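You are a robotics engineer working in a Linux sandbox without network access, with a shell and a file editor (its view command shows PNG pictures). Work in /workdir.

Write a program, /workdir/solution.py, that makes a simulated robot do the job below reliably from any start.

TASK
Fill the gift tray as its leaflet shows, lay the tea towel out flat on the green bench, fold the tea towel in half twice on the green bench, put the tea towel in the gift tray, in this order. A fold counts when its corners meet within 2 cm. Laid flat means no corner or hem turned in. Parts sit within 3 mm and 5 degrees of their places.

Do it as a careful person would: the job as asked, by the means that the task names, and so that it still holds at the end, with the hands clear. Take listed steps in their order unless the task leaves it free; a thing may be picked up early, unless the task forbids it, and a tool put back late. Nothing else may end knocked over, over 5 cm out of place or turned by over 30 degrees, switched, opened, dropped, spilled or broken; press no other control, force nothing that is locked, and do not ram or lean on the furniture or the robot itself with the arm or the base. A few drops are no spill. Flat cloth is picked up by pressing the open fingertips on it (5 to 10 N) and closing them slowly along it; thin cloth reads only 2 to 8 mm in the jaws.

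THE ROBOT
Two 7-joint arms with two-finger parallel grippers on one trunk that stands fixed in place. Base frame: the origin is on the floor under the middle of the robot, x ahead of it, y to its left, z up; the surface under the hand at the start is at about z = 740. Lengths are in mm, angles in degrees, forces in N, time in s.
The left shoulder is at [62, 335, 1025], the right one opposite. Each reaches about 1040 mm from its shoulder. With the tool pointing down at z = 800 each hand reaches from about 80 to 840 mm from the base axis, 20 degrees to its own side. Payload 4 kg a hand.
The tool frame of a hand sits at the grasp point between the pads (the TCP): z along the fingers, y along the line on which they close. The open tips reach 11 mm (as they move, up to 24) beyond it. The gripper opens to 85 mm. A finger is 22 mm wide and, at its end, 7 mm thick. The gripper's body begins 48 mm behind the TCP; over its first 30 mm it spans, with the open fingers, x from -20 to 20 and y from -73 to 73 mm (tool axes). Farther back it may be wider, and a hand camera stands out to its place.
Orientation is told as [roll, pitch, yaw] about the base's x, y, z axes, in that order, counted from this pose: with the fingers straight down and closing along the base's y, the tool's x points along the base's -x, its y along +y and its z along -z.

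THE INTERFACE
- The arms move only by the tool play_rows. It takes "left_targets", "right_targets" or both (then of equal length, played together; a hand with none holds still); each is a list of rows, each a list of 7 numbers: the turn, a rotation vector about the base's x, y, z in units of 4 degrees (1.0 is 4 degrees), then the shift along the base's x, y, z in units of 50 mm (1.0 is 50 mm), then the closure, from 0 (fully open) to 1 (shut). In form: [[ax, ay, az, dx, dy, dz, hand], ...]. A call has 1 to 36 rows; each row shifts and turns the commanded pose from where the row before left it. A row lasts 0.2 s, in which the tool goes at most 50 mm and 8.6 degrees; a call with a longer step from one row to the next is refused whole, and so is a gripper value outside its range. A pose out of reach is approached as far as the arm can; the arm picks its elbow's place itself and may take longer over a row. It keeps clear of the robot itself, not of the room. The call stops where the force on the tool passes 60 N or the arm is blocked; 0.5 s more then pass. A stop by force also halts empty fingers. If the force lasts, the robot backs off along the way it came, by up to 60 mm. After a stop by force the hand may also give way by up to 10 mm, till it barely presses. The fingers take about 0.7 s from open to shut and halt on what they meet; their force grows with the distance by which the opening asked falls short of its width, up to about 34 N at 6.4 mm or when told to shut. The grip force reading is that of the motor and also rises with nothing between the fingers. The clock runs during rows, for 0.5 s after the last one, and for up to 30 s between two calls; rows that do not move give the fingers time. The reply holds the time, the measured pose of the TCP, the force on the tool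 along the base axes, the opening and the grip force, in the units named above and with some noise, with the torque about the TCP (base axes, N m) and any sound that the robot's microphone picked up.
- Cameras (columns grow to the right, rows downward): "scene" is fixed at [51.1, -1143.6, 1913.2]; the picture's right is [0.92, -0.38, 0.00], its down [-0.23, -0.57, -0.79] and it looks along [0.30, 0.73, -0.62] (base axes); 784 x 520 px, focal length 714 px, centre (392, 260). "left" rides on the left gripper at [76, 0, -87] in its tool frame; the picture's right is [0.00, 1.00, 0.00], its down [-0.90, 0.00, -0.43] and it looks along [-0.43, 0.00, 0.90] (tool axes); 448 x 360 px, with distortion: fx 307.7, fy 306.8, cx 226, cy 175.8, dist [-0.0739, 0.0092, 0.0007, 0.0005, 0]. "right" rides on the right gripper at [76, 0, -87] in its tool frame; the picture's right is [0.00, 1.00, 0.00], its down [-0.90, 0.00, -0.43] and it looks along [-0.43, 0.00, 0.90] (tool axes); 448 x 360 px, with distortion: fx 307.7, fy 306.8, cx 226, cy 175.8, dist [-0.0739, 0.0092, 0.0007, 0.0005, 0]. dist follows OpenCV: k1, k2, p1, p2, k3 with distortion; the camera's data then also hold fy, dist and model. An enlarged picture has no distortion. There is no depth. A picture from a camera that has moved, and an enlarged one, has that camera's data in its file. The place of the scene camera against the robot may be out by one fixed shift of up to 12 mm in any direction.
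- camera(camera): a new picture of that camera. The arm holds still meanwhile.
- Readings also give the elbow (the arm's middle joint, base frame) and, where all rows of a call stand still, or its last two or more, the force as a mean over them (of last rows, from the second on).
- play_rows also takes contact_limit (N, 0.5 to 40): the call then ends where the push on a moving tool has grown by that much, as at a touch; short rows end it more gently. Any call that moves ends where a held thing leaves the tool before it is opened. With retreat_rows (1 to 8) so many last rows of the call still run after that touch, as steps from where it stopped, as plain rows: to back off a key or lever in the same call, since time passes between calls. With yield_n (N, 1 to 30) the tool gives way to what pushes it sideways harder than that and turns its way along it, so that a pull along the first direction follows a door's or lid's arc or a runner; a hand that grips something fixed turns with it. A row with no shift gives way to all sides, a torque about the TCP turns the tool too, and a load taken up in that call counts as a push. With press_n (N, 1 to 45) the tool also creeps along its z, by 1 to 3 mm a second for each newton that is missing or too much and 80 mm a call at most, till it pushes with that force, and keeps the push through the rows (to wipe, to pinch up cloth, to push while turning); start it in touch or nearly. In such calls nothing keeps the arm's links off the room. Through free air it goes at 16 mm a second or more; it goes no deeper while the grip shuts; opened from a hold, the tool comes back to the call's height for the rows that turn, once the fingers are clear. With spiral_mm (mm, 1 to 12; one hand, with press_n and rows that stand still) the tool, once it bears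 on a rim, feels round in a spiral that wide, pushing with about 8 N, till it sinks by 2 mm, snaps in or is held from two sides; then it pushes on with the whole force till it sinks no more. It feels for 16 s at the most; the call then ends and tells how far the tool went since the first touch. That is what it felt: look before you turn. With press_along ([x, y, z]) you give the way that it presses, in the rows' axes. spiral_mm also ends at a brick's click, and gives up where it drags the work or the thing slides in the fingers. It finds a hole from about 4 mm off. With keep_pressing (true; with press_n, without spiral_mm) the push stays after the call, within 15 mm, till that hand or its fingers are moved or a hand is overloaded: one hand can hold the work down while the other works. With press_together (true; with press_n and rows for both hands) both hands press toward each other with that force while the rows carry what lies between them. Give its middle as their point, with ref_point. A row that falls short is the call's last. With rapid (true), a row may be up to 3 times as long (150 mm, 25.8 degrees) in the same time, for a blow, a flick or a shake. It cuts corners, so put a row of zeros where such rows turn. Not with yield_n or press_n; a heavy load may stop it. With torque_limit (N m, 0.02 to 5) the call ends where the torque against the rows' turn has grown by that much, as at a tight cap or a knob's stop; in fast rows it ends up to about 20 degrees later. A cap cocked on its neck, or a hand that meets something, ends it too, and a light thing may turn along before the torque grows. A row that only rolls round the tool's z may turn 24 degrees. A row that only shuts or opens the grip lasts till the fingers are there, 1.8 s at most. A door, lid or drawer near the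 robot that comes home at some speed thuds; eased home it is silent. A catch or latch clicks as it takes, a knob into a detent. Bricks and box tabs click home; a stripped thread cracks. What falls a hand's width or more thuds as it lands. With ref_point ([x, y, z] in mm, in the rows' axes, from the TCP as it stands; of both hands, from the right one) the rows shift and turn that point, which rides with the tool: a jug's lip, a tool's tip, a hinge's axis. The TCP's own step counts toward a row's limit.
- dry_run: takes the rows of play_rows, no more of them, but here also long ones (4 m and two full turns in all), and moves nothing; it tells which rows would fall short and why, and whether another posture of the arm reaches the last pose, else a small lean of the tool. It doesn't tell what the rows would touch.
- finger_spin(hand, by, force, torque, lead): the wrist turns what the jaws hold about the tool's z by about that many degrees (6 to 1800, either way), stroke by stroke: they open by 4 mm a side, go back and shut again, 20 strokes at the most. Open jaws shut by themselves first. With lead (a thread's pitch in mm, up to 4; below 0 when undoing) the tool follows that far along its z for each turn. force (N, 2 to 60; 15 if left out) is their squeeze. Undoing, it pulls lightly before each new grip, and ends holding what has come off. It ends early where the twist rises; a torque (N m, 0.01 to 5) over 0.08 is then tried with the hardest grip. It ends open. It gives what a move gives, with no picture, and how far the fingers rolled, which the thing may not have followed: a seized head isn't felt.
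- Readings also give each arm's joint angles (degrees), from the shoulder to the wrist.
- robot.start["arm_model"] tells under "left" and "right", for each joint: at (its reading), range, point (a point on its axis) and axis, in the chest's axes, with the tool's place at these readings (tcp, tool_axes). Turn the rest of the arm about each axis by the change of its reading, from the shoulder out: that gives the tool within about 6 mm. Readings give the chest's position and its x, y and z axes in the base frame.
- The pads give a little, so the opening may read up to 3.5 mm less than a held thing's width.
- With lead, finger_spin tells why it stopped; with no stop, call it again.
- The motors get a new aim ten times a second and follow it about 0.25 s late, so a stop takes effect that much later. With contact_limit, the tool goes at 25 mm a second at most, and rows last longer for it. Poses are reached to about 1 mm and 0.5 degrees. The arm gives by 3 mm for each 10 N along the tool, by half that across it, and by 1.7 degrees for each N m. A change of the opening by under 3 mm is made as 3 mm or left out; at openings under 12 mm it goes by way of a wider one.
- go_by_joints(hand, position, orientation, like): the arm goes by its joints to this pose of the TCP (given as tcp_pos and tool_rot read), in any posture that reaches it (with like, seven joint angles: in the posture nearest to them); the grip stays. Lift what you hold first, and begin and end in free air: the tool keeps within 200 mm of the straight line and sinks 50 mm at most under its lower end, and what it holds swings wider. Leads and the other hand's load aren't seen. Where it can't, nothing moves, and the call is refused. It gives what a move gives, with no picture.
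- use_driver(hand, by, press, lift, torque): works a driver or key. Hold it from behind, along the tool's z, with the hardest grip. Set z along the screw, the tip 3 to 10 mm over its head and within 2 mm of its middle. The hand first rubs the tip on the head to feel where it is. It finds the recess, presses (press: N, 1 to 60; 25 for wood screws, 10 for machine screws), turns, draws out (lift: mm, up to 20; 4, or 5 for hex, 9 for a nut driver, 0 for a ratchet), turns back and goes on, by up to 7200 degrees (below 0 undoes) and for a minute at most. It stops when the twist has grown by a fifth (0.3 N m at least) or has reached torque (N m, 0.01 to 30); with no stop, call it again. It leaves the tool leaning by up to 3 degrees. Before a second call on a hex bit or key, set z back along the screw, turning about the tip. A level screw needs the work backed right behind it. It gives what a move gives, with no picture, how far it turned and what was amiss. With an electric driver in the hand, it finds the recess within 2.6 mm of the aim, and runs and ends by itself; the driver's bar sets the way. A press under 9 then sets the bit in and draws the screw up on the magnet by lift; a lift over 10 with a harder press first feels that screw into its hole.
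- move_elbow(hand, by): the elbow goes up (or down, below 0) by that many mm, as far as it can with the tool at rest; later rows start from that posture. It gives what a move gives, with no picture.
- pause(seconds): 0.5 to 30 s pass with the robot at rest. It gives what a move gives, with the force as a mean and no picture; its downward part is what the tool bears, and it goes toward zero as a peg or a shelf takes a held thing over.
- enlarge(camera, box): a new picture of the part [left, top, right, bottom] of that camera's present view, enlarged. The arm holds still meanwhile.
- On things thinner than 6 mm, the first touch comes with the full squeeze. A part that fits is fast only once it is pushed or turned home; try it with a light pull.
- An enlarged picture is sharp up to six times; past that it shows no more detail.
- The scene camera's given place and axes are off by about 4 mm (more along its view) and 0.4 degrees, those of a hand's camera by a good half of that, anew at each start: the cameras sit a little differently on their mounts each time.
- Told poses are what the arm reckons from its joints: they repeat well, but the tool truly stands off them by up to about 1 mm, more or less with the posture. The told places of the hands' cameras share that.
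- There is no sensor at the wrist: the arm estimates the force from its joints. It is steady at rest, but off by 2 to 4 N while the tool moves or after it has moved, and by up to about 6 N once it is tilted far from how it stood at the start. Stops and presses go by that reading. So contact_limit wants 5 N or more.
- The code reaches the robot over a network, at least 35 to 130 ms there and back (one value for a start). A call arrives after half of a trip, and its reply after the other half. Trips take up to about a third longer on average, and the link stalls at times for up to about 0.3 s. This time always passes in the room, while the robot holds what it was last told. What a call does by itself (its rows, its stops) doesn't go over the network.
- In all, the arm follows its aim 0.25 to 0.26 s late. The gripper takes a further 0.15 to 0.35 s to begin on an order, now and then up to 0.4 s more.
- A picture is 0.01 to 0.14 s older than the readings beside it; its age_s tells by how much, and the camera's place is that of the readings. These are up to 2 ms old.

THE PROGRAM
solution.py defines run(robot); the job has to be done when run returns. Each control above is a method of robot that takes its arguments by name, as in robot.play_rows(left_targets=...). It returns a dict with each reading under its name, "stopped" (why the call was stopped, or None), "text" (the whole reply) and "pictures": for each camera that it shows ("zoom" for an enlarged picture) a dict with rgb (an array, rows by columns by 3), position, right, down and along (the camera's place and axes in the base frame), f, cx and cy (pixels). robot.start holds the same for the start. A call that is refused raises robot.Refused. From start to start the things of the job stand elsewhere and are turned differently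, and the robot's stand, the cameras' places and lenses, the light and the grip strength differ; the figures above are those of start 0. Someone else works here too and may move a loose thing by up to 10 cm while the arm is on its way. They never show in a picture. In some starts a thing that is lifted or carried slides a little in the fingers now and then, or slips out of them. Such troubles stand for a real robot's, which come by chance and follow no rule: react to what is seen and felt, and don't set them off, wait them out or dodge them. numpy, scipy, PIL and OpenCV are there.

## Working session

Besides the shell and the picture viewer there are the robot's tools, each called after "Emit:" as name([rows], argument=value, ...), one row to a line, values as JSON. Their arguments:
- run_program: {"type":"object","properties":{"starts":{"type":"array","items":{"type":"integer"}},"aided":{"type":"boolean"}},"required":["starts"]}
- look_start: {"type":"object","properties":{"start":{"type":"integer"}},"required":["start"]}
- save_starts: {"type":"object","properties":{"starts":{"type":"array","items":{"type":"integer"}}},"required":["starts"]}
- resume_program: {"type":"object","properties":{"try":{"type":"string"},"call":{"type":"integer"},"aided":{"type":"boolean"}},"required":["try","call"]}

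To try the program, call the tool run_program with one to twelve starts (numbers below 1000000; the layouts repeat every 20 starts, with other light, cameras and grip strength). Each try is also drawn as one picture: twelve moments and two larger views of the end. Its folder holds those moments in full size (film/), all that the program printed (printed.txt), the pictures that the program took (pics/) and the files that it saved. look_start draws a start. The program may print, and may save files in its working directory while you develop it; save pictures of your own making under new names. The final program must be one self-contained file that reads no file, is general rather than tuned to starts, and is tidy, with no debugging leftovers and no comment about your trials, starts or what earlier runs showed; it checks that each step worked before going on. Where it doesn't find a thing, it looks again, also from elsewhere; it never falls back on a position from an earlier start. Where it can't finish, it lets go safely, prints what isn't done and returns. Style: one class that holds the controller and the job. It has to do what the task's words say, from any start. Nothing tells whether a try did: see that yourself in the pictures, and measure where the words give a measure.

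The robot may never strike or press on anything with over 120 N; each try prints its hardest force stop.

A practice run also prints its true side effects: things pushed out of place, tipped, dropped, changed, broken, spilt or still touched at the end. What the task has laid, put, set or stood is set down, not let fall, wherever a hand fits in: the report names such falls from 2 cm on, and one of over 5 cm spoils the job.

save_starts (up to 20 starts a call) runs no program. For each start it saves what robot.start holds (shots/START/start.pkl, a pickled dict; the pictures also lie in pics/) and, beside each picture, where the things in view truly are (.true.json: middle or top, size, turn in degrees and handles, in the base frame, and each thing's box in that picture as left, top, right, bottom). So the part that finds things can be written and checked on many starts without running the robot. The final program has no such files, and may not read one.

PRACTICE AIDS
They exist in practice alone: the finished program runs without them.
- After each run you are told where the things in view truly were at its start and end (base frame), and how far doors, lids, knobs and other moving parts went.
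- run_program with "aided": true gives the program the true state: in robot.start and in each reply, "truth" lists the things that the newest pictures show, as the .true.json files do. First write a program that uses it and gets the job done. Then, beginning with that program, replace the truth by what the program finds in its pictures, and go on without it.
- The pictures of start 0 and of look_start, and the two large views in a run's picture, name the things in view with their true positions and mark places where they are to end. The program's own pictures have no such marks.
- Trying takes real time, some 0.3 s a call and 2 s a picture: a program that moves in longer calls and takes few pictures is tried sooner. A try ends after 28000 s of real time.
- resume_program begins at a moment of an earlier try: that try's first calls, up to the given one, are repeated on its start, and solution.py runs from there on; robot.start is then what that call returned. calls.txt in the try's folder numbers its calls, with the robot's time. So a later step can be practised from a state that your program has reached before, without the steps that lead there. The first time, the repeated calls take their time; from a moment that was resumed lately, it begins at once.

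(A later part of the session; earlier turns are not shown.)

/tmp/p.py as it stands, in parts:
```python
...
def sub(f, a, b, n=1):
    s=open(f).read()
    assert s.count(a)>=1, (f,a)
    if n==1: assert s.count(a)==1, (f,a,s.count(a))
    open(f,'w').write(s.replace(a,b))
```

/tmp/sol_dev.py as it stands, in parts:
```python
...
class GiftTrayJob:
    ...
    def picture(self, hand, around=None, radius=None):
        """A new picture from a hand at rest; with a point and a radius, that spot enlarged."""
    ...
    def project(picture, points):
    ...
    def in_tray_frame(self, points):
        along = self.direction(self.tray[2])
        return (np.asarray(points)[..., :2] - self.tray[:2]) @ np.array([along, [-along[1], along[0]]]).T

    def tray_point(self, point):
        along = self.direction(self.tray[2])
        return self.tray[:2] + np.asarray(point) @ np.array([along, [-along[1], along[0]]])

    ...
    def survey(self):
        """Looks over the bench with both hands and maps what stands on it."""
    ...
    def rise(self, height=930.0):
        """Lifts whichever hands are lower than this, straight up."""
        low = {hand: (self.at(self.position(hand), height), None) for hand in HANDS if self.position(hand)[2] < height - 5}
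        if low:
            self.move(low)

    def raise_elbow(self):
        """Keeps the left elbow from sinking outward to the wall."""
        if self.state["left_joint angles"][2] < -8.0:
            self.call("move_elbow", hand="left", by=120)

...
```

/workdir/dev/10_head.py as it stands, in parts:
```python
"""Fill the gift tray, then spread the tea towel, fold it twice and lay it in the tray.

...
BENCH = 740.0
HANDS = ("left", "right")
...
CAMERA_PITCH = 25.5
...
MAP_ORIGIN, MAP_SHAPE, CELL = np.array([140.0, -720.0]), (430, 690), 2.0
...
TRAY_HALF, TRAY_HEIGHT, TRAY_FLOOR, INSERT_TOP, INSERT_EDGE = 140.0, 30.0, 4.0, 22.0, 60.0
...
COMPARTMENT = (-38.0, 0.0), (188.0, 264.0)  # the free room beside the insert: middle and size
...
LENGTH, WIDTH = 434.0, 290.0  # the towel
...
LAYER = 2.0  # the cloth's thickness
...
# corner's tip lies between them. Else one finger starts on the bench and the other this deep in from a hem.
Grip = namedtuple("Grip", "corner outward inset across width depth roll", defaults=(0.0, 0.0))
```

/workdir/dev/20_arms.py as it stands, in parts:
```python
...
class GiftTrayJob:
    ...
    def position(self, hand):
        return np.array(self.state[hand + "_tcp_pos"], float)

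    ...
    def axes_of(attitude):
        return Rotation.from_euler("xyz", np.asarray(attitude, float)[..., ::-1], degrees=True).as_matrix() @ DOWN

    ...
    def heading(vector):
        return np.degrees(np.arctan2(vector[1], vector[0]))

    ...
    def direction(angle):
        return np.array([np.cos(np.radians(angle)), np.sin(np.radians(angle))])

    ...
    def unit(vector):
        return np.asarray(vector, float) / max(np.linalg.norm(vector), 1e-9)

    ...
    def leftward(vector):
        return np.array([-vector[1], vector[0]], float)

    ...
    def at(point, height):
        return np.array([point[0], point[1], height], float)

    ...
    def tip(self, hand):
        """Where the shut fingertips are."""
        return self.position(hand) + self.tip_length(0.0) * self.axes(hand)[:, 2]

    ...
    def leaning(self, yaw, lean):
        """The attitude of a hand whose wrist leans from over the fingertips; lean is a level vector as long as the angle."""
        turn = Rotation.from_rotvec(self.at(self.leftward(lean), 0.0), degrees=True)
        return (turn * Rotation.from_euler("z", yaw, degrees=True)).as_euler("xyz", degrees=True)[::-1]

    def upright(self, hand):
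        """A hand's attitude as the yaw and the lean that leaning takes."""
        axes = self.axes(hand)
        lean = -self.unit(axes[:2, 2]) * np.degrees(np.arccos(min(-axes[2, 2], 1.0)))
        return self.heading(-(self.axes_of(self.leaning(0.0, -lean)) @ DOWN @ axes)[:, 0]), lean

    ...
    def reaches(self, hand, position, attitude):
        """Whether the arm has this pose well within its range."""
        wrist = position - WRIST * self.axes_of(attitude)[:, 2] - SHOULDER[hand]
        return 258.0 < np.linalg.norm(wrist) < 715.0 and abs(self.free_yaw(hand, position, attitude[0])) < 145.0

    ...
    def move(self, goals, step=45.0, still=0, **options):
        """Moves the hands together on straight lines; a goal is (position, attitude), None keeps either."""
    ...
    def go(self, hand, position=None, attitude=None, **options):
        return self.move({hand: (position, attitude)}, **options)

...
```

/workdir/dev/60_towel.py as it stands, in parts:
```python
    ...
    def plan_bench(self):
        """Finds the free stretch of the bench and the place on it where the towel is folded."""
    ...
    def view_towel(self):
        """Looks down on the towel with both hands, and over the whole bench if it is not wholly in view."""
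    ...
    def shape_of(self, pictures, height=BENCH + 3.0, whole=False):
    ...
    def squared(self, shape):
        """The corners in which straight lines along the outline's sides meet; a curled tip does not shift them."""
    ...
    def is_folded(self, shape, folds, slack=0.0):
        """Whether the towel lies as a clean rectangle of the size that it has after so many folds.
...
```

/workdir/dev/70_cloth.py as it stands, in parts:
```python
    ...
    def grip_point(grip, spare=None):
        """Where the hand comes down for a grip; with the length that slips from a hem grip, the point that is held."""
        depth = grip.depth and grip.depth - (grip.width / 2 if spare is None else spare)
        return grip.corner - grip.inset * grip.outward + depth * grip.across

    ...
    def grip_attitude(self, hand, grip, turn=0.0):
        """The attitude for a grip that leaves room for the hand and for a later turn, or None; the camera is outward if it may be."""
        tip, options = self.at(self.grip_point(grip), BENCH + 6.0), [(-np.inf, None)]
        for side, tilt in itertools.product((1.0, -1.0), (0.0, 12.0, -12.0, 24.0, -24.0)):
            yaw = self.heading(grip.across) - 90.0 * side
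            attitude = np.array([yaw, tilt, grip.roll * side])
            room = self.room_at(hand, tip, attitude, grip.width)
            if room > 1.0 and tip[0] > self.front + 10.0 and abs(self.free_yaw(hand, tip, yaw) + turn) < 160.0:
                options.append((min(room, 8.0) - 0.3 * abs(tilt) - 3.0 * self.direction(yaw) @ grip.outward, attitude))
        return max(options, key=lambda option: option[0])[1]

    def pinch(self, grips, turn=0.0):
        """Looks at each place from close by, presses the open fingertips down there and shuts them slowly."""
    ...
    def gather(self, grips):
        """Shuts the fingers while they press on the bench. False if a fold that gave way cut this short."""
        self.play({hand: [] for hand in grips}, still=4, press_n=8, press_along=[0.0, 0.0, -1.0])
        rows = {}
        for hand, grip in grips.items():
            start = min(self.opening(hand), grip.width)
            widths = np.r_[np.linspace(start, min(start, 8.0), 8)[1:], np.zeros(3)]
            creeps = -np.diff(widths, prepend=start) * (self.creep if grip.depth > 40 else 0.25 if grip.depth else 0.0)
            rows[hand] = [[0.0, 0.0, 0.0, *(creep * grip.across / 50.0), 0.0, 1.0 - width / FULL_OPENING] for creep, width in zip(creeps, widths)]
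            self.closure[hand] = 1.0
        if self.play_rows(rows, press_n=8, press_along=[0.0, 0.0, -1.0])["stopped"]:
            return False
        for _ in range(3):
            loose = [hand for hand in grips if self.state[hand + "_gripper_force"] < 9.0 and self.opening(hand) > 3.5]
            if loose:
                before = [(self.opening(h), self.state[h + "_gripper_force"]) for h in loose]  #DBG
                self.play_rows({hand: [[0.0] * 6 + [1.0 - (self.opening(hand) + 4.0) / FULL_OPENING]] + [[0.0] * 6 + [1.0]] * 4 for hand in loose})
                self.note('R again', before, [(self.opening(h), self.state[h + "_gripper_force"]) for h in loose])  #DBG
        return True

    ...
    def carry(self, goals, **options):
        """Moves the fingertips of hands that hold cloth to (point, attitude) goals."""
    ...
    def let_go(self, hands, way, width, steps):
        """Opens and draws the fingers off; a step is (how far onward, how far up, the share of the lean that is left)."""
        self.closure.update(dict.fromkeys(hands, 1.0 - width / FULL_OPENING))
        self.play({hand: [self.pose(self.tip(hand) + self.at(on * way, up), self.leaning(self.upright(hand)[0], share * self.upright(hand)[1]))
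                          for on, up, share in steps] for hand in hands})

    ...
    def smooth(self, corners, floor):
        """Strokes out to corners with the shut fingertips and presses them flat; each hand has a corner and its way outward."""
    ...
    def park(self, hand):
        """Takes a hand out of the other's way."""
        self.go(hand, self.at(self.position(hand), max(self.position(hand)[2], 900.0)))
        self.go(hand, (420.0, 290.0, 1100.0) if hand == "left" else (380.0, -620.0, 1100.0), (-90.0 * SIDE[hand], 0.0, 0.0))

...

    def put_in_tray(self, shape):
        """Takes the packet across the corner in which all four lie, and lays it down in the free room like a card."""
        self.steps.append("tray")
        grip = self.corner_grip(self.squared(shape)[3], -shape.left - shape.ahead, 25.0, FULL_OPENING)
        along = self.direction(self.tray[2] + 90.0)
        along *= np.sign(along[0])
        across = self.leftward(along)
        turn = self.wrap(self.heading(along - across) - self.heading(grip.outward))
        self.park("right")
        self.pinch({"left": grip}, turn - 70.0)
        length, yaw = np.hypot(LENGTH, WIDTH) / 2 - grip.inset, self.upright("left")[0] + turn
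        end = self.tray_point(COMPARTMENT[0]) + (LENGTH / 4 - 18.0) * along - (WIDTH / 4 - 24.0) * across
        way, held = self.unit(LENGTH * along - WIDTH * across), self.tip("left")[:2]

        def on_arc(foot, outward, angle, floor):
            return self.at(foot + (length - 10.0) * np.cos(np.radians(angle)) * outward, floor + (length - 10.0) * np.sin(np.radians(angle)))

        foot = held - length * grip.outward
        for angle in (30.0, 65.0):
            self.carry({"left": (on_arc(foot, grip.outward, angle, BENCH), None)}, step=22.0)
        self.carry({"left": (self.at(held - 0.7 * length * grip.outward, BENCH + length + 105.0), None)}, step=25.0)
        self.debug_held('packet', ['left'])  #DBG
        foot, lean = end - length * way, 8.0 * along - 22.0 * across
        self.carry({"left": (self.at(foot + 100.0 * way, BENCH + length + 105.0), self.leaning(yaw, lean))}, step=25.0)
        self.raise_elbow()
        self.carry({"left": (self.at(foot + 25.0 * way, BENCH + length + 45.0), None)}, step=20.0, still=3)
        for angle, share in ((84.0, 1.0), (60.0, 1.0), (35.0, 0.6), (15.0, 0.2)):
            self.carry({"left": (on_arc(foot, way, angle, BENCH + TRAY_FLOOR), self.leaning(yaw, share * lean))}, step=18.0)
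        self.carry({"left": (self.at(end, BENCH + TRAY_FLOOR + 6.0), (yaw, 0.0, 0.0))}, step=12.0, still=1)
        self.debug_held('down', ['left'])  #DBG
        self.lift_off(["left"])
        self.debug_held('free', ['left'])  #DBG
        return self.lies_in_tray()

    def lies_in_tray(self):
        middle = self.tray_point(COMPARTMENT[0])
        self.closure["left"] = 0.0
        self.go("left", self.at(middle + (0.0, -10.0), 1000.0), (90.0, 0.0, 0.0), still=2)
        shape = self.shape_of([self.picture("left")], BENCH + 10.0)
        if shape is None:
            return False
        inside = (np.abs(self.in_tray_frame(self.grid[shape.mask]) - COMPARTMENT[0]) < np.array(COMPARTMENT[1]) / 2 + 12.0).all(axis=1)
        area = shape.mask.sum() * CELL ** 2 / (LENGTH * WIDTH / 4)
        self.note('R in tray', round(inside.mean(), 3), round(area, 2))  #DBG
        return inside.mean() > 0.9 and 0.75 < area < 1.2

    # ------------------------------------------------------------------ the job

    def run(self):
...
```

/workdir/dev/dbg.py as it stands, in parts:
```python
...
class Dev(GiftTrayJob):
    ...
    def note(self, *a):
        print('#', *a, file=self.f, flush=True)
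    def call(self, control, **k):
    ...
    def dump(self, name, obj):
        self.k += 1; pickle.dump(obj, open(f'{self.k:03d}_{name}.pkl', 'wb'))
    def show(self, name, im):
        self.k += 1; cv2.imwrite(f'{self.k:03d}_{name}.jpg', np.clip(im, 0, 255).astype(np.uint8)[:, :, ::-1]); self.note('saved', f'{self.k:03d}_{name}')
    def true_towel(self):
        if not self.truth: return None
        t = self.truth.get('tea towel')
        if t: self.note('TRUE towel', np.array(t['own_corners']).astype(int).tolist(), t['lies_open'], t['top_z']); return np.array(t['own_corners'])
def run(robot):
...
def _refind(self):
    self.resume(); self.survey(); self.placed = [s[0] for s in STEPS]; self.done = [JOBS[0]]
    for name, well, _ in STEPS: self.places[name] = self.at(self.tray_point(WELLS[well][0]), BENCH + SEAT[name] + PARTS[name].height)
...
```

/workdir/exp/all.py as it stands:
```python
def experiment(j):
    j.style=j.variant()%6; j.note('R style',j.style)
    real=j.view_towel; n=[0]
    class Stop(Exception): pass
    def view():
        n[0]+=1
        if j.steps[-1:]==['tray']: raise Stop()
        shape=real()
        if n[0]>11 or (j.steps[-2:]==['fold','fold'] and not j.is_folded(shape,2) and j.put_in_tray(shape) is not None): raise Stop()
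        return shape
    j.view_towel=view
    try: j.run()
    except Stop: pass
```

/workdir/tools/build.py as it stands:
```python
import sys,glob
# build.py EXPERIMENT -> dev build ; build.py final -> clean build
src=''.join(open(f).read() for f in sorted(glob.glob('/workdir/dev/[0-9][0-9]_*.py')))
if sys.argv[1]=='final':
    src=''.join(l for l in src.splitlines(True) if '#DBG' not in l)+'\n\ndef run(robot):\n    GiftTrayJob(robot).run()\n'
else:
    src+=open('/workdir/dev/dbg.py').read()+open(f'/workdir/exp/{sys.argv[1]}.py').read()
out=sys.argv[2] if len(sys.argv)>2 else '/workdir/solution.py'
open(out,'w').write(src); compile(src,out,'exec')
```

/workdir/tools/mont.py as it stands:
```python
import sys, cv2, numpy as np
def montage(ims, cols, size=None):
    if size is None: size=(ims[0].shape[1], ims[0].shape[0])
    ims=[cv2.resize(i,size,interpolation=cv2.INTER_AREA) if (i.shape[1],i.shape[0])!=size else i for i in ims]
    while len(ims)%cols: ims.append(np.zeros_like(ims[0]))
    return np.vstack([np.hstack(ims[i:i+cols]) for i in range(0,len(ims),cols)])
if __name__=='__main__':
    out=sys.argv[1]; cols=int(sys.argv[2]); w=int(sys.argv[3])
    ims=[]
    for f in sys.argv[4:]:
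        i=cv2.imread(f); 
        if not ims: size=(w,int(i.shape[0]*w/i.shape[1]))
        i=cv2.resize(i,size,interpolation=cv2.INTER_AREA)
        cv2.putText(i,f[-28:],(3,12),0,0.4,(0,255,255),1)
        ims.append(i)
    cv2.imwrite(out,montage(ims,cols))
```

```bash
cd /workdir && cat dev/50_fill.py; cat tools/seq.py tools/r.sh
```

```text
    # ------------------------------------------------------------------ filling the tray

    def fill_tray(self):
        self.take_stock()
        for name, well, under in STEPS:
            for _ in range(5):
                if self.fit_part(name, well, under):
                    break
                self.take_stock()
            else:
                raise Failed(f"the {name} is not in its place")

    def take_stock(self):
        """Finds the tray and the parts that are still to be put in."""
        pictures = self.survey()
        if self.tray is None:
            raise Failed("the gift tray was not found")
        for name, well, _ in STEPS:
            if name in self.placed:
                self.places[name][:2] = self.tray_point(WELLS[well][0])
            else:
                self.places.pop(name, None)
                top = self.spot_part(name, pictures)
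                if top is not None:
                    self.places[name] = top
        self.note('stock', self.tray, self.places)  #DBG

    def plan_part(self, name, goal, under):
        """The attitudes for picking a part up and for setting it down; they share one tilt."""
        part, plans = PARTS[name], []
        tip = self.tip_length(2 * part.radius)
        for tilt in (0.0, -8.0, -15.0):
            put = self.best_attitude("left", goal - part.grip * UP, tip, 2 * part.radius + 10, [tilt], (name, under))
            if put[1] is not None:
                pick = self.best_attitude("left", self.places[name] - part.grip * UP, tip, 2 * part.radius + 20, [tilt], (name,), put[1][0])
                plans.append((min(pick[0], put[0]) + 0.1 * (pick[0] + put[0]), pick[1], put[1]))
                if plans[-1][0] > 13.0:
                    break
        merit, pick, put = max(plans + [(-np.inf, None, None)], key=lambda plan: plan[0])
        self.note('plan', name, plans)  #DBG
        if pick is None:
            raise Failed(f"the {name} is out of reach")
        return pick, put

    def grip_pose(self, name, top, attitude):
        """Where the TCP stands when the hand holds a part whose top is at this point."""
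        part = PARTS[name]
        lowest = 11.0 * abs(np.sin(np.radians(attitude[1])))
        return top - (part.grip - lowest) * UP - self.tip_length(2 * part.radius) * self.axes_of(attitude)[:, 2]

    def fit_part(self, name, well, under):
        """Takes one part to its place. False when it has to be looked for again."""
        part = PARTS[name]
        if name not in self.places:
            return False
        goal = self.at(self.tray_point(WELLS[well][0]), BENCH + SEAT[name] + part.height)
        for _ in range(3):
            plan = self.approach_part(name, goal, under)
            if plan is None:
                return False
            held = self.grasp_part(name, plan[0])
            if held is not None:
                return self.insert_part(name, well, under, goal, plan[1], held)
        return False

    def approach_part(self, name, goal, under):
        """Brings the open hand over the part, following it if it was moved. Gives the plan."""
        part = PARTS[name]
        for _ in range(4):
            pick, put = self.plan_part(name, goal, under)
            planned = self.places[name]
            hover = self.grip_pose(name, planned, pick)
            self.rise(880.0)
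            self.closure["left"] = 0.0
            self.raise_elbow()
            self.travel("left", self.at(hover, max(hover[2] + 90.0, 880.0)), pick, still=2)
            top = self.spot_part(name, [self.picture("left")], planned[2] - part.height)
            if top is None:
                return None
            self.places[name] = top
            if np.linalg.norm(top - planned) < 25:
                top, share = self.fit_rings(self.picture("left", top, part.radius + 22), part.rings, top, 10.0)
                self.note('over', name, top, share); self.true_part(name)  #DBG
                if share < 0.7:
                    return None
                self.places[name] = top
                return pick, put
        return None

    def grasp_part(self, name, attitude):
        """Goes down around the part and shuts on it. Gives its top and its axis in the tool frame."""
        part, top = PARTS[name], self.places[name]
        self.closure["left"] = 1.0 - (2 * part.radius + 20) / FULL_OPENING
        self.go("left", self.grip_pose(name, top, attitude) + (part.grip + 25) * UP, attitude, still=2)
        top, share = self.fit_rings(self.picture("left", top, part.radius + 16), part.rings, top, 5.0)
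        self.note('near', name, top, share)  #DBG
        if share < 0.7:
            return None
        position = self.grip_pose(name, top, attitude)
        self.go("left", position + (part.grip + 8) * UP, attitude)
        if self.go("left", position, attitude, contact_limit=7)["stopped"]:
            return None
        self.set_opening(["left"], 2 * part.radius - 6, rows=4)
        self.set_opening(["left"], 0.0)
        self.settle("left")
        if not self.holding(name):
            self.release(name)
            return None
        axes = self.axes("left")
        grasped = axes.T @ (top - self.position("left")) * (1.0, 0.0, 1.0)
        return grasped, self.sag(name, grasped, axes.T @ UP), axes.T @ UP

    def sag(self, name, top, axis):
        """How far the held part shows below where it was taken; its distance from the camera is left open."""
        picture = self.picture("left", self.position("left") + self.axes("left") @ top, PARTS[name].radius + 18)
        top, axis = picture["tcp"] + picture["axes"] @ top, picture["axes"] @ axis
        ways = np.array([-axis, 0.3 * self.unit(top - picture["position"])])
        seen, share = self.fit_rings(picture, PARTS[name].rings, top + 4.0 * ways[0], 8.0, ways, axis)
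        self.note('sag', name, np.linalg.lstsq(ways.T, seen - top, rcond=None)[0], share); self.true_part(name)  #DBG
        return np.linalg.lstsq(ways.T, seen - top, rcond=None)[0][0]

    def release(self, name):
        """Opens just wide enough and draws the hand straight up."""
        self.load = np.zeros((0, 3))
        self.set_opening(["left"], 2 * PARTS[name].radius + 11, rows=3)
        self.settle("left")
        self.shift("left", (PARTS[name].grip + 14) * UP, step=20.0)

    def holding(self, name):
        return abs(self.opening("left") - (2 * PARTS[name].radius - 0.7)) < 3.0 and self.state["left_gripper_force"] > 8.0

    def look_pose(self, goal, attitude, foot_above_mouth):
        """The lowest pose beside a part's place from which the camera sees past the carried part."""
        aside = self.axes_of(attitude)[:, 1]
        aside = aside * np.sign(aside[:2] @ (self.tray[:2] - goal[:2] + 1e-3))
        columns = self.obstacles(goal)
        for lift in np.arange(30.0, 120.0, 10.0) - foot_above_mouth:
            for side in (70.0, -70.0):
                look = goal + side * aside + lift * UP
                if self.reaches("left", look, attitude) and self.clearance(columns, look, attitude, self.opening("left")) > 9.0:
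                    return look
        return goal + 70.0 * aside + 100.0 * UP

    def insert_part(self, name, well, under, goal, attitude, held):
        """Carries the held part over its place, lines the two up in the same camera and sets it in."""
        part = PARTS[name]
        grasped, first_sag, axis = held
        source = self.position("left"), self.attitude("left")
        across = np.cross([0.0, 1.0, 0.0], axis)
        self.load = np.array([grasped - part.height * axis + part.radius * (c * across + [0.0, s, 0.0])
                              for c, s in self.direction(np.arange(0, 360, 45)).T])
        del self.places[name]
        if under:
            rings, mouth = PARTS[under].rings, self.places[under].copy()
        else:
            radius = WELLS[well][1]
            rings, mouth = ((radius + CHAMFER, 0.0), (radius, CHAMFER)), self.at(goal, BENCH + INSERT_TOP)
        depth = mouth[2] - (goal[2] - part.height)
        look = self.look_pose(self.at(mouth, goal[2]) - self.axes_of(attitude) @ grasped, attitude, -depth)
        self.shift("left", 15.0 * UP, step=15.0)
        for _ in range(3):
            if not (self.holding(name) and self.travel("left", look, attitude, still=2) and self.holding(name)):
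                break
            self.raise_elbow()
            mouth, share = self.fit_rings(self.picture("left", mouth, rings[0][0] + 20), rings, mouth, 10.0)
            slide = max(self.sag(name, grasped, axis) - first_sag, 0.0)
            self.note('mouth', name, mouth, share, 'tray frame', self.true_tray_frame(mouth), 'slide', round(slide, 1))  #DBG
            if share < 0.7:
                break
            goal = self.at(mouth, goal[2])
            home = goal - self.axes_of(attitude) @ (grasped - slide * axis)
            self.go("left", self.at(home, look[2]), attitude)
            if self.seat_part(name, home, attitude, depth, under):
                goal[:2] += (self.position("left") - home)[:2]
                self.release(name)
                return self.confirm_part(name, under, goal, attitude)
            self.go("left", self.at(home, look[2]), attitude, step=25.0)
        self.put_back(name, *source)
        return False

    def seat_part(self, name, home, attitude, depth, under):
        """Lowers the part till it bears, feeling for the hole if it stands on the rim."""
        self.clicked = False
        self.go("left", home + (depth + 10.0) * UP, attitude, step=25.0)
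        self.go("left", home + (depth + 6.0) * UP, attitude, still=1)
        if not self.holding(name):
            return False
        self.go("left", home - 6.0 * UP, attitude, contact_limit=6, step=4.0)
        high = self.position("left")[2] - home[2]
        self.note('touch, high by', high)  #DBG
        limit = 5.0 if under else 3.5
        if under or high > 2.5:
            self.play({"left": []}, still=6, press_n=10, press_along=[0.0, 0.0, -1.0])
            self.note('pressed, high by', self.position("left")[2] - home[2])  #DBG
        if self.position("left")[2] - home[2] > limit and self.holding(name):
            self.play({"left": []}, still=4, press_n=8, press_along=[0.0, 0.0, -1.0], spiral_mm=4)
            self.note('R spiral, high by', name, self.position("left")[2] - home[2])  #DBG
        return self.holding(name) and self.position("left")[2] - home[2] < limit

    def confirm_part(self, name, under, goal, attitude):
        """Checks that a part that was let go stands in its place, and presses a closure till it clicks."""
        self.settle("left")
        top, share = self.fit_rings(self.picture("left", goal, PARTS[name].radius + 16), PARTS[name].rings, goal, 7.0)
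        self.note('placed', name, top - goal, share, 'clicked', self.clicked); self.true_part(name)  #DBG
        if share < 0.6 or np.linalg.norm(top - goal) > 6.0:
            return False
        self.places[name] = goal
        if under and not self.clicked and not self.press_home(name, attitude):
            return False
        self.placed.append(name)
        return True

    def press_home(self, name, attitude):
        """Presses a closure with the shut fingertips; true if it clicks or is as low as it can be."""
        self.set_opening(["left"], 0.0)
        touch = self.places[name] - self.tip_length(0.0) * self.axes_of(attitude)[:, 2]
        self.go("left", touch + 14.0 * UP, attitude)
        self.go("left", touch - 6.0 * UP, attitude, contact_limit=6, step=4.0)
        self.note('press touch high by', self.position("left")[2] - touch[2])  #DBG
        for force in (32, 42):
            if not self.clicked:
                self.play({"left": []}, still=6, press_n=force, press_along=[0.0, 0.0, -1.0])
        level = abs(self.position("left")[2] - touch[2]) < 2.5
        self.note('R press home', name, self.clicked, self.position("left")[2] - touch[2])  #DBG
        self.go("left", touch + 40.0 * UP, attitude)
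        return self.clicked or level

    def put_back(self, name, position, attitude):
        """Sets a part that is still in the hand down where it came from."""
        if self.holding(name):
            self.travel("left", position + 15.0 * UP, attitude)
            self.go("left", position - 10.0 * UP, attitude, contact_limit=6, step=4.0)
        self.release(name)
#!/usr/bin/env python3
"""seq.py RUN [starts...]: one compact line per towel step"""
import sys,re,glob
run=sys.argv[1]; ds=[f'runs/{run}_start{s}' for s in sys.argv[2:]] or sorted(glob.glob(f'runs/{run}_*'))
for d in ds:
    out=[]; cur=''; last=''; img=''
    for l in open(d+'/log.txt'):
        l=l.strip()
        if l.startswith('# saved') and 'shape' in l: img=l.split()[2][:3]
        if not l.startswith('# R ') and 'real time' not in l: continue
        w=l[4:]
        if w.startswith('view'):
            m=re.search(r'open (\S+) top (\d+) d (.*)',w); last=f'{img} {m[1]} {m[3]}' if m else img
        elif w.startswith('STATE'):
            out.append(cur); p=w.split(); cur=f'  [{last}] f{p[4]}:'
        elif w.startswith('pinched'): cur+=' P'+re.search(r'\[[^\]]*\]',w)[0].replace(' ','')
        elif w.startswith('tail'): cur+=' t'+w.split()[-1]
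        elif w.startswith('stretched'): cur+=' S'+w.split()[1]
        elif w.startswith('way'): cur+=' '+w
        elif w.startswith('again'): cur+=' (again)'
        elif w.startswith('TROUBLE'): cur+=' !'+' '.join(w.split()[-3:])
        elif w.startswith('style'): cur+=w
        elif 'real time' in l: cur+=' '+l[2:]
    out.append(cur+f' END [{last}]'); print(d[5:],'\n'.join(out))
#!/bin/bash
# r.sh RUN START [pattern] [cols] [width] : result lines and a montage of one try
cd /workdir; d=runs/$1_start$2; echo "== $d"
grep -e '^# R ' -e 'left the' -e REFUSED -e 'real time' $d/log.txt | sed -e 's/np.float64//g' -e 's/^\(\[[0-9]* t[0-9]*\]\).*stopped in/\1 STOP/' -e 's/; the commanded.*//' -e 's/^# R //' | cut -c1-190 | uniq
[ -n "$3" ] && python3 tools/mont.py view/$2.png ${4:-5} ${5:-320} $(ls $d/*.jpg | grep -E "$3")
```

```bash
cd /workdir && cat /tmp/p.py && python3 - <<'EOF'
exec(open('/tmp/p.py').read())
s=open('dev/70_cloth.py').read()
i=s.index('    def put_in_tray(self, shape):'); k=s.index('    def lies_in_tray(self):')
new='''    def put_in_tray(self, shape):
        """Takes the packet by all four layers of its near side, and lays it down in the free room like a card."""
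        self.steps.append("tray")
        a, _, _, d = corners = self.squared(shape)
        inward = -self.leftward(self.unit(a - d))
        grip = Grip(a, self.unit(a - d), 50.0, inward, 65.0, 55.0, 5.0, -1.0)
        self.park("right")
        self.pinch({"left": grip})
        along = self.direction(self.tray[2] + 90.0)
        along *= np.sign(along[0])
        length, yaw = LENGTH / 2 - 45.0, self.upright("left")[0]

        def swing(foot, way, floor, stops):
            for angle, lean in stops:
                out, up = (length - 6.0) * self.direction(angle)
                self.carry({"left": (self.at(foot - out * way, floor + up), self.leaning(yaw, lean * way))}, step=18.0)

        foot = self.tip("left")[:2] + length * inward
        swing(foot, inward, BENCH + 4.0, ((25.0, 8.0), (55.0, 18.0)))
        self.carry({"left": (self.at(foot - 25.0 * inward, BENCH + length + 105.0), None)}, step=25.0, still=2)
        self.debug_held('packet', ['left'])  #DBG
        aside = (self.grip_point(grip) - corners.mean(axis=0)) @ grip.outward
        foot = self.tray_point(COMPARTMENT[0]) + aside * self.leftward(along) + (LENGTH / 4 + 16.0) * along
        yaw += self.heading(along) - self.heading(inward)
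        self.carry({"left": (self.at(foot, BENCH + length + 105.0), self.leaning(yaw, 10.0 * along))}, step=25.0)
        self.raise_elbow()
        self.carry({"left": (self.at(foot, BENCH + length + 25.0), None)}, step=20.0, still=3)
        swing(foot, along, BENCH + TRAY_FLOOR + 3.0, ((82.0, 10.0), (60.0, 10.0), (35.0, 8.0), (15.0, 6.0)))
        self.carry({"left": (self.at(foot - length * along, BENCH + TRAY_FLOOR + 10.0), self.leaning(yaw, 4.0 * along))}, step=12.0, still=1)
        self.debug_held('down', ['left'])  #DBG
        self.let_go(["left"], -along, 40.0, [(on, up, 1.0) for on, up in ((2, 0), (5, 1), (10, 2), (15, 3), (15, 12), (15, 30), (15, 65))])
        self.debug_held('free', ['left'])  #DBG
        return self.lies_in_tray()

'''
open('dev/70_cloth.py','w').write(s[:i]+new+s[k:])
sub('dev/70_cloth.py','(self.creep if grip.depth > 40','(0.4 if grip.depth > 40')
sub('dev/70_cloth.py','- 3.0 * self.direction(yaw) @ grip.outward, attitude))','- 3.0 * grip.camera * self.direction(yaw) @ grip.outward, attitude))')
sub('dev/70_cloth.py','''for a later turn, or None; the camera is outward if it may be."""''','''for a later turn, or None."""''')
sub('dev/10_head.py','''Grip = namedtuple("Grip", "corner outward inset across width depth roll", defaults=(0.0, 0.0))''','''# The hand rolls so much toward the cloth, and has its camera outward (1) or inward (-1) if there is room.
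Grip = namedtuple("Grip", "corner outward inset across width depth roll camera", defaults=(0.0, 0.0, 1.0))''')
EOF
cat > exp/t2.py <<'EOF'
def closeup(j, hand, point, way, elev, dist, tag):
    """camera looks at point from the side 'way' (level unit vector from point to camera), elevation in deg"""
    yaw=j.heading(-way)
    for sgn in (1,-1):
        att=np.array([yaw, sgn*((90-elev)-CAMERA_PITCH), 0.0])
        lens=j.lens(hand,np.zeros(3),j.axes_of(att))
        if abs(np.degrees(np.arcsin(-lens['along'][2]))-elev)<1: break
    pos=point-dist*lens['along']-lens['position']
    j.closure[hand]=0.0
    j.note('R closeup',tag,pos,att,j.reaches(hand,pos,att))
    j.go(hand,j.at(j.position(hand),900.0)); j.go(hand,j.at(pos,max(pos[2],880)),att); j.go(hand,pos,att,still=2)
    for p in (j.picture(hand), j.picture(hand,point,45.0)):
        j.dump(tag,({k:v for k,v in p.items() if k not in ('tint','free')},dict(j.truth),j.bench_tint)); j.k-=1
        im=p['rgb'].copy()
        t=j.truth.get('tea towel')
        for c in (t['own_corners'] if t else []):
            cv2.circle(im,tuple(int(v) for v in j.project(p,np.array(c,float))),2,(255,255,0),1)
        j.show(tag,im)
def experiment(j):
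    j.refind(); j.plan_bench(); j.steps.append('fold')
    shape=j.view_towel()
    a=j.at(j.squared(shape)[0]+(12,-12),746.0)
    j.park('right')
    closeup(j,'left',a,j.unit((0,1)),65,170,'top')
    closeup(j,'left',a,j.unit((-1,1)),55,170,'diag')
    closeup(j,'left',a,j.unit((0,1)),45,190,'side')
    closeup(j,'left',a,j.unit((0,-1)),65,170,'inner')
    j.rise(900.0)
    j.put_in_tray(shape)
EOF
python3 tools/build.py t2 && python3 tools/check.py | grep -v 'unused local'
```

```text
import re
def sub(f, a, b, n=1):
    s=open(f).read()
    assert s.count(a)>=1, (f,a)
    if n==1: assert s.count(a)==1, (f,a,s.count(a))
    open(f,'w').write(s.replace(a,b))
undefined attrs {'shots'}
unused methods {'run'}
unused attrs {'variant'}
unused globals {'json'}
```

Emit:
resume_program(try="073_start7", call=408, aided=true)

```text
start 7: the program ran to its end; ended at 535 s after 17 calls; force stops 0; side effects: none; picture: runs/075_start7/film.png
truly, at the start (base frame, mm): gift tray middle [419.0, 304.0, 755.0], turned -96.0 degrees; candle tin middle [538.0, 96.0, 761.0], turned -69.0 degrees; match jar middle [608.0, 135.0, 769.0], turned -74.0 degrees; beeswax votive middle [452.0, 69.0, 765.0], turned 117.0 degrees; tin lid middle [286.0, 15.0, 746.0], turned -87.0 degrees; jar cork middle [370.0, 39.0, 751.0], turned 32.0 degrees; tea towel middle [380.0, -123.0, 761.0], its own corners [[476.0, -21.0, 751.0], [485.0, -76.0, 746.0], [312.0, -248.0, 741.0], [407.0, -42.0, 762.0]], 21% lying open; green bench top [588.0, -244.0, 740.0], turned -90.0 degrees; gift tray top [422.0, 342.0, 744.0], turned -96.0 degrees; gift tray leaflet middle [761.0, 136.0, 873.0], turned -94.0 degrees
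truly, at the end (base frame, mm): gift tray middle [419.0, 304.0, 755.0], turned -96.0 degrees; candle tin middle [491.0, 201.0, 769.0], turned -69.0 degrees; match jar middle [406.0, 209.0, 777.0], turned -74.0 degrees; beeswax votive middle [325.0, 217.0, 773.0], turned 117.0 degrees; tin lid middle [491.0, 201.0, 787.0], turned -87.0 degrees; jar cork middle [406.0, 209.0, 808.0], turned 32.0 degrees; tea towel middle [419.0, 29.0, 745.0], its own corners [[314.0, 100.0, 756.0], [323.0, 98.0, 749.0], [313.0, 96.0, 741.0], [315.0, 77.0, 747.0]], 26% lying open; green bench top [588.0, -244.0, 740.0], turned -90.0 degrees; gift tray top [423.0, 342.0, 744.0], turned -96.0 degrees; yellow t-shirt middle [472.0, -568.0, 775.0], its own corners (two of the hem, then the upper outer ends) [[392.0, -564.0, 743.0], [468.0, -546.0, 742.0], [490.0, -667.0, 741.0], [412.0, -496.0, 743.0]], the middle of its top edge [565.0, -621.0, 742.0], 17% lying open; folded yellow t-shirt middle [460.0, -835.0, 771.0], turned -89.0 degrees; folded yellow t-shirt middle [457.0, -832.0, 750.0], turned -91.0 degrees; gift tray leaflet middle [761.0, 136.0, 873.0], turned -94.0 degrees
CRASH n.py", line 1511, in closeup
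    lens=j.lens(hand,np.zeros(3),j.axes_of(att))
  File "solution.py", line 266, in lens
    return dict(self.robot.start["pictures"][hand], position=position + axes @ (CAMERA + self.mount_error[hand]),
                ~~~~~~~~~~~~~~~~~~~~~~~~~~~~^^^^^^
KeyError: 'left'
```

```bash
cd /workdir && python3 - <<'EOF'
exec(open('/tmp/p.py').read())
sub('dev/dbg.py','''    self.resume(); self.survey();''','''    for h in HANDS: self.robot.start.setdefault('pictures', {})[h] = self.call('camera', camera=h)['pictures'][h]
    self.resume(); self.survey();''')
EOF
python3 tools/build.py t2
```

```text
(no output)
```

Emit:
resume_program(try="073_start7", call=408, aided=true)

```text
start 7: the program ran to its end; ended at 589 s after 66 calls; force stops 0; side effects: none; picture: runs/076_start7/film.png
truly, at the start (base frame, mm): gift tray middle [419.0, 304.0, 755.0], turned -96.0 degrees; candle tin middle [538.0, 96.0, 761.0], turned -69.0 degrees; match jar middle [608.0, 135.0, 769.0], turned -74.0 degrees; beeswax votive middle [452.0, 69.0, 765.0], turned 117.0 degrees; tin lid middle [286.0, 15.0, 746.0], turned -87.0 degrees; jar cork middle [370.0, 39.0, 751.0], turned 32.0 degrees; tea towel middle [380.0, -123.0, 761.0], its own corners [[476.0, -21.0, 751.0], [485.0, -76.0, 746.0], [312.0, -248.0, 741.0], [407.0, -42.0, 762.0]], 21% lying open; green bench top [588.0, -244.0, 740.0], turned -90.0 degrees; gift tray top [422.0, 342.0, 744.0], turned -96.0 degrees; gift tray leaflet middle [761.0, 136.0, 873.0], turned -94.0 degrees
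truly, at the end (base frame, mm): gift tray middle [419.0, 304.0, 755.0], turned -96.0 degrees; candle tin middle [491.0, 201.0, 769.0], turned -69.0 degrees; match jar middle [406.0, 209.0, 777.0], turned -74.0 degrees; beeswax votive middle [325.0, 217.0, 773.0], turned 117.0 degrees; tin lid middle [491.0, 201.0, 787.0], turned -87.0 degrees; jar cork middle [406.0, 209.0, 808.0], turned 32.0 degrees; tea towel middle [420.0, 343.0, 750.0], its own corners [[333.0, 418.0, 770.0], [329.0, 414.0, 757.0], [319.0, 409.0, 745.0], [334.0, 396.0, 775.0]], 26% lying open; gift tray top [423.0, 342.0, 744.0], turned -96.0 degrees; yellow t-shirt middle [472.0, -568.0, 775.0], its own corners (two of the hem, then the upper outer ends) [[392.0, -564.0, 743.0], [468.0, -546.0, 742.0], [490.0, -667.0, 741.0], [412.0, -496.0, 743.0]], the middle of its top edge [565.0, -621.0, 742.0], 17% lying open; folded yellow t-shirt middle [460.0, -835.0, 771.0], turned -89.0 degrees; folded yellow t-shirt middle [457.0, -832.0, 750.0], turned -91.0 degrees; gift tray leaflet middle [761.0, 136.0, 873.0], turned -94.0 degrees
```

```bash
cd /workdir && tools/r.sh 076 7 'top|diag|side|inner|packet|down|free' 4 448
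```

```text
== runs/076_start7
zone [-468.  144.] [ 455. -135.] 656.0
view TRUE [[314,100,756],[323,98,749],[313,96,741],[315,77,747]] open 0.26 top 766 d [12,20,25,13,16,23]
closeup top [326.7  85.5 810.7] [-90.   -0.5   0. ] True
closeup diag [321.8  93.6 810.4] [-45.   -9.5   0. ] False
closeup side [326.7 120.9 822.4] [-90.  -19.5   0. ] True
closeup inner [326.8  91.8 810.7] [90.  -0.5  0. ] True
pinched 50 [7.9] [[364, 56, 743]] TRUE [[351,83,788],[356,87,776],[344,86,746],[357,66,783]] open 0.22 top 790 d [14,44,19,32,43,22]
packet 54 [6.0] [[510, 55, 1017]] TRUE [[515,84,1062],[518,85,1047],[496,89,1025],[521,64,1057]] open 0.07 top 1062 d [15,48,21,31,42,23]
down 62 [5.2] [[380, 369, 758]] TRUE [[373,401,800],[383,398,789],[367,403,762],[382,378,800]] open 0.22 top 807 d [15,48,25,32,39,23]
free 64 [40.0] [[364, 370, 819]] TRUE [[333,418,770],[329,414,757],[319,409,745],[334,396,775]] open 0.26 top 775 d [14,36,23,16,30,26]
view TRUE [[333,418,770],[329,414,757],[319,409,745],[334,396,775]] open 0.26 top 775 d [14,36,23,16,30,26]
in tray 1.0 1.08
# real time 204
```

View /workdir/view/7.png

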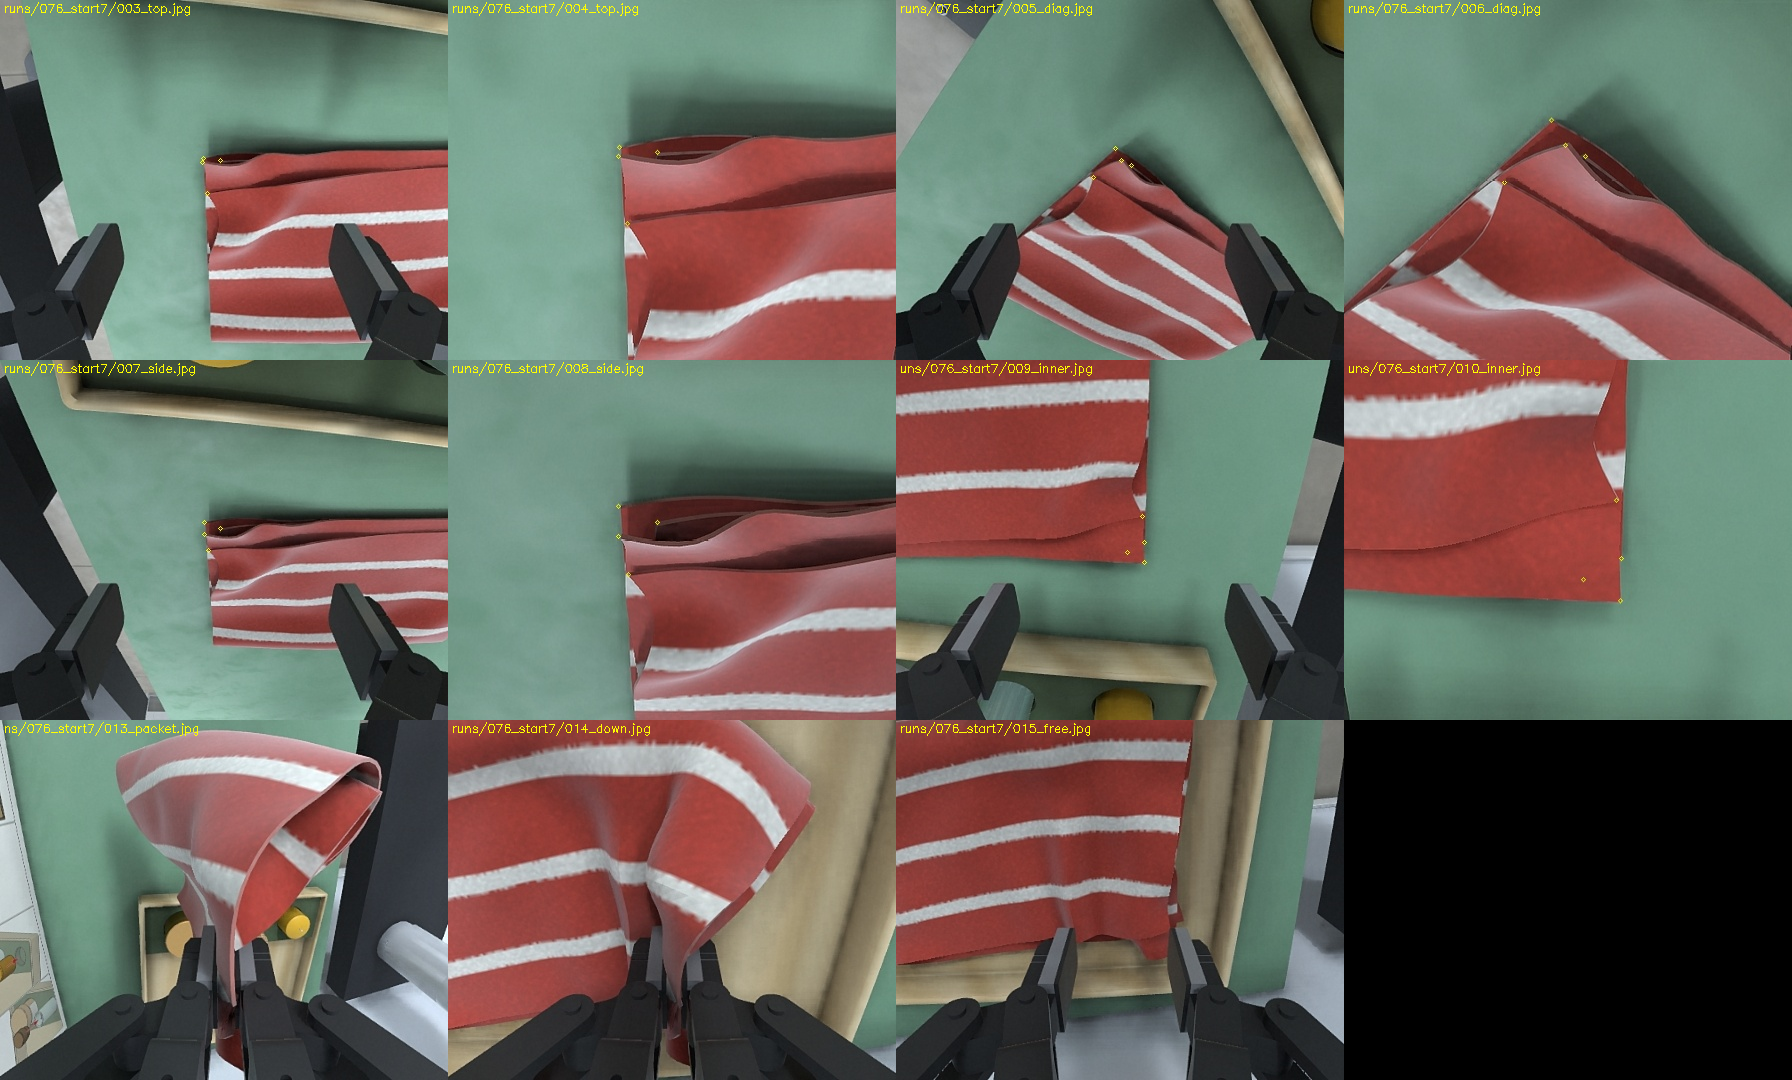

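```bash
cd /workdir && python3 - <<'EOF'
exec(open('/tmp/p.py').read())
s=open('dev/70_cloth.py').read()
i=s.index('        return self.lies_in_tray()'); k=s.index('    # ------------------------------------------------------------------ the job')
new='''        shape = self.view_tray()
        if shape is not None:
            room = np.array(COMPARTMENT[1]) / 2 - 15.0
            corner = self.tray_point(COMPARTMENT[0] + np.clip(self.in_tray_frame(shape.corners[0]) - COMPARTMENT[0], -room, room))
            self.smooth({"left": (corner, self.unit(self.leftward(along) - along))}, BENCH + TRAY_FLOOR + 4 * LAYER)
            shape = self.view_tray()
        return shape is not None

    def view_tray(self):
        """The packet's shape, if it lies in the tray's free room and is as large as it should be."""
        middle = self.tray_point(COMPARTMENT[0])
        self.closure["left"] = 0.0
        self.go("left", self.at(middle + (0.0, -10.0), 1000.0), (90.0, 0.0, 0.0), still=2)
        shape = self.shape_of([self.picture("left")], BENCH + 10.0)
        if shape is None:
            return None
        inside = (np.abs(self.in_tray_frame(self.grid[shape.mask]) - COMPARTMENT[0]) < np.array(COMPARTMENT[1]) / 2 + 12.0).all(axis=1)
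        area = shape.mask.sum() * CELL ** 2 / (LENGTH * WIDTH / 4)
        self.note('R in tray', round(inside.mean(), 3), round(area, 2), (self.in_tray_frame(shape.corners) - COMPARTMENT[0]).round().tolist())  #DBG
        return shape if inside.mean() > 0.9 and 0.75 < area < 1.25 else None

'''
open('dev/70_cloth.py','w').write(s[:i]+new+s[k:])
EOF
cat > exp/close.py <<'EOF'
def closeup(j, spots, tag):
    goals={}
    for hand,(point,yaw) in spots.items():
        att=np.array([yaw,-9.5,0.0]); lens=j.lens(hand,np.zeros(3),j.axes_of(att))
        goals[hand]=(point-180.0*lens['along']-lens['position'],att); j.closure[hand]=0.0
    j.move({h:(j.at(p,880.0),a) for h,(p,a) in goals.items()}); j.move(goals,still=2)
    for hand,(point,yaw) in spots.items():
        p=j.picture(hand,point,55.0)
        j.dump(tag,({k:v for k,v in p.items() if k not in ('tint','free')},dict(j.truth),j.bench_tint,point)); j.k-=1
        im=p['rgb'].copy(); t=j.truth.get('tea towel')
        for c in (t['own_corners'] if t else []):
            cv2.circle(im,tuple(int(v) for v in np.clip(j.project(p,np.array(c,float)),-999,999)),2,(255,255,0),1)
        j.show(tag,im)
    j.rise(880.0)
EOF
cp exp/close.py exp/all.py; cat >> exp/all.py <<'EOF'
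def experiment(j):
    real=j.view_towel; n=[0]
    class Stop(Exception): pass
    def view():
        n[0]+=1
        if j.steps[-1:]==['tray']: raise Stop()
        shape=real()
        if j.steps[-1:]==['fold']:
            a,b,c,d=j.squared(shape)
            if np.linalg.norm(a-d)>240 and np.linalg.norm(a-b)<260: closeup(j,{'left':(j.at(a+(14,-14),744),-65.0),'right':(j.at(d+(14,14),744),65.0)},'half')
            elif np.linalg.norm(a-d)<200:
                j.park('right'); closeup(j,{'left':(j.at(a+(14,-14),748),-65.0)},'quarter'); closeup(j,{'left':(j.at(b+(-14,-14),748),-100.0)},'quarter')
        if n[0]>12 or (j.steps[-2:]==['fold','fold'] and not j.is_folded(shape,2) and np.linalg.norm(a-d)<200 and j.put_in_tray(shape) is not None): raise Stop()
        return shape
    j.view_towel=view
    try: j.run()
    except Stop: pass
EOF
rm -rf tmp_v/*; python3 tools/build.py all && python3 tools/check.py | grep -v 'unused local'
```

```text
undefined attrs {'shots'}
unused methods set()
unused attrs {'variant', 'refind'}
unused globals {'json'}
```

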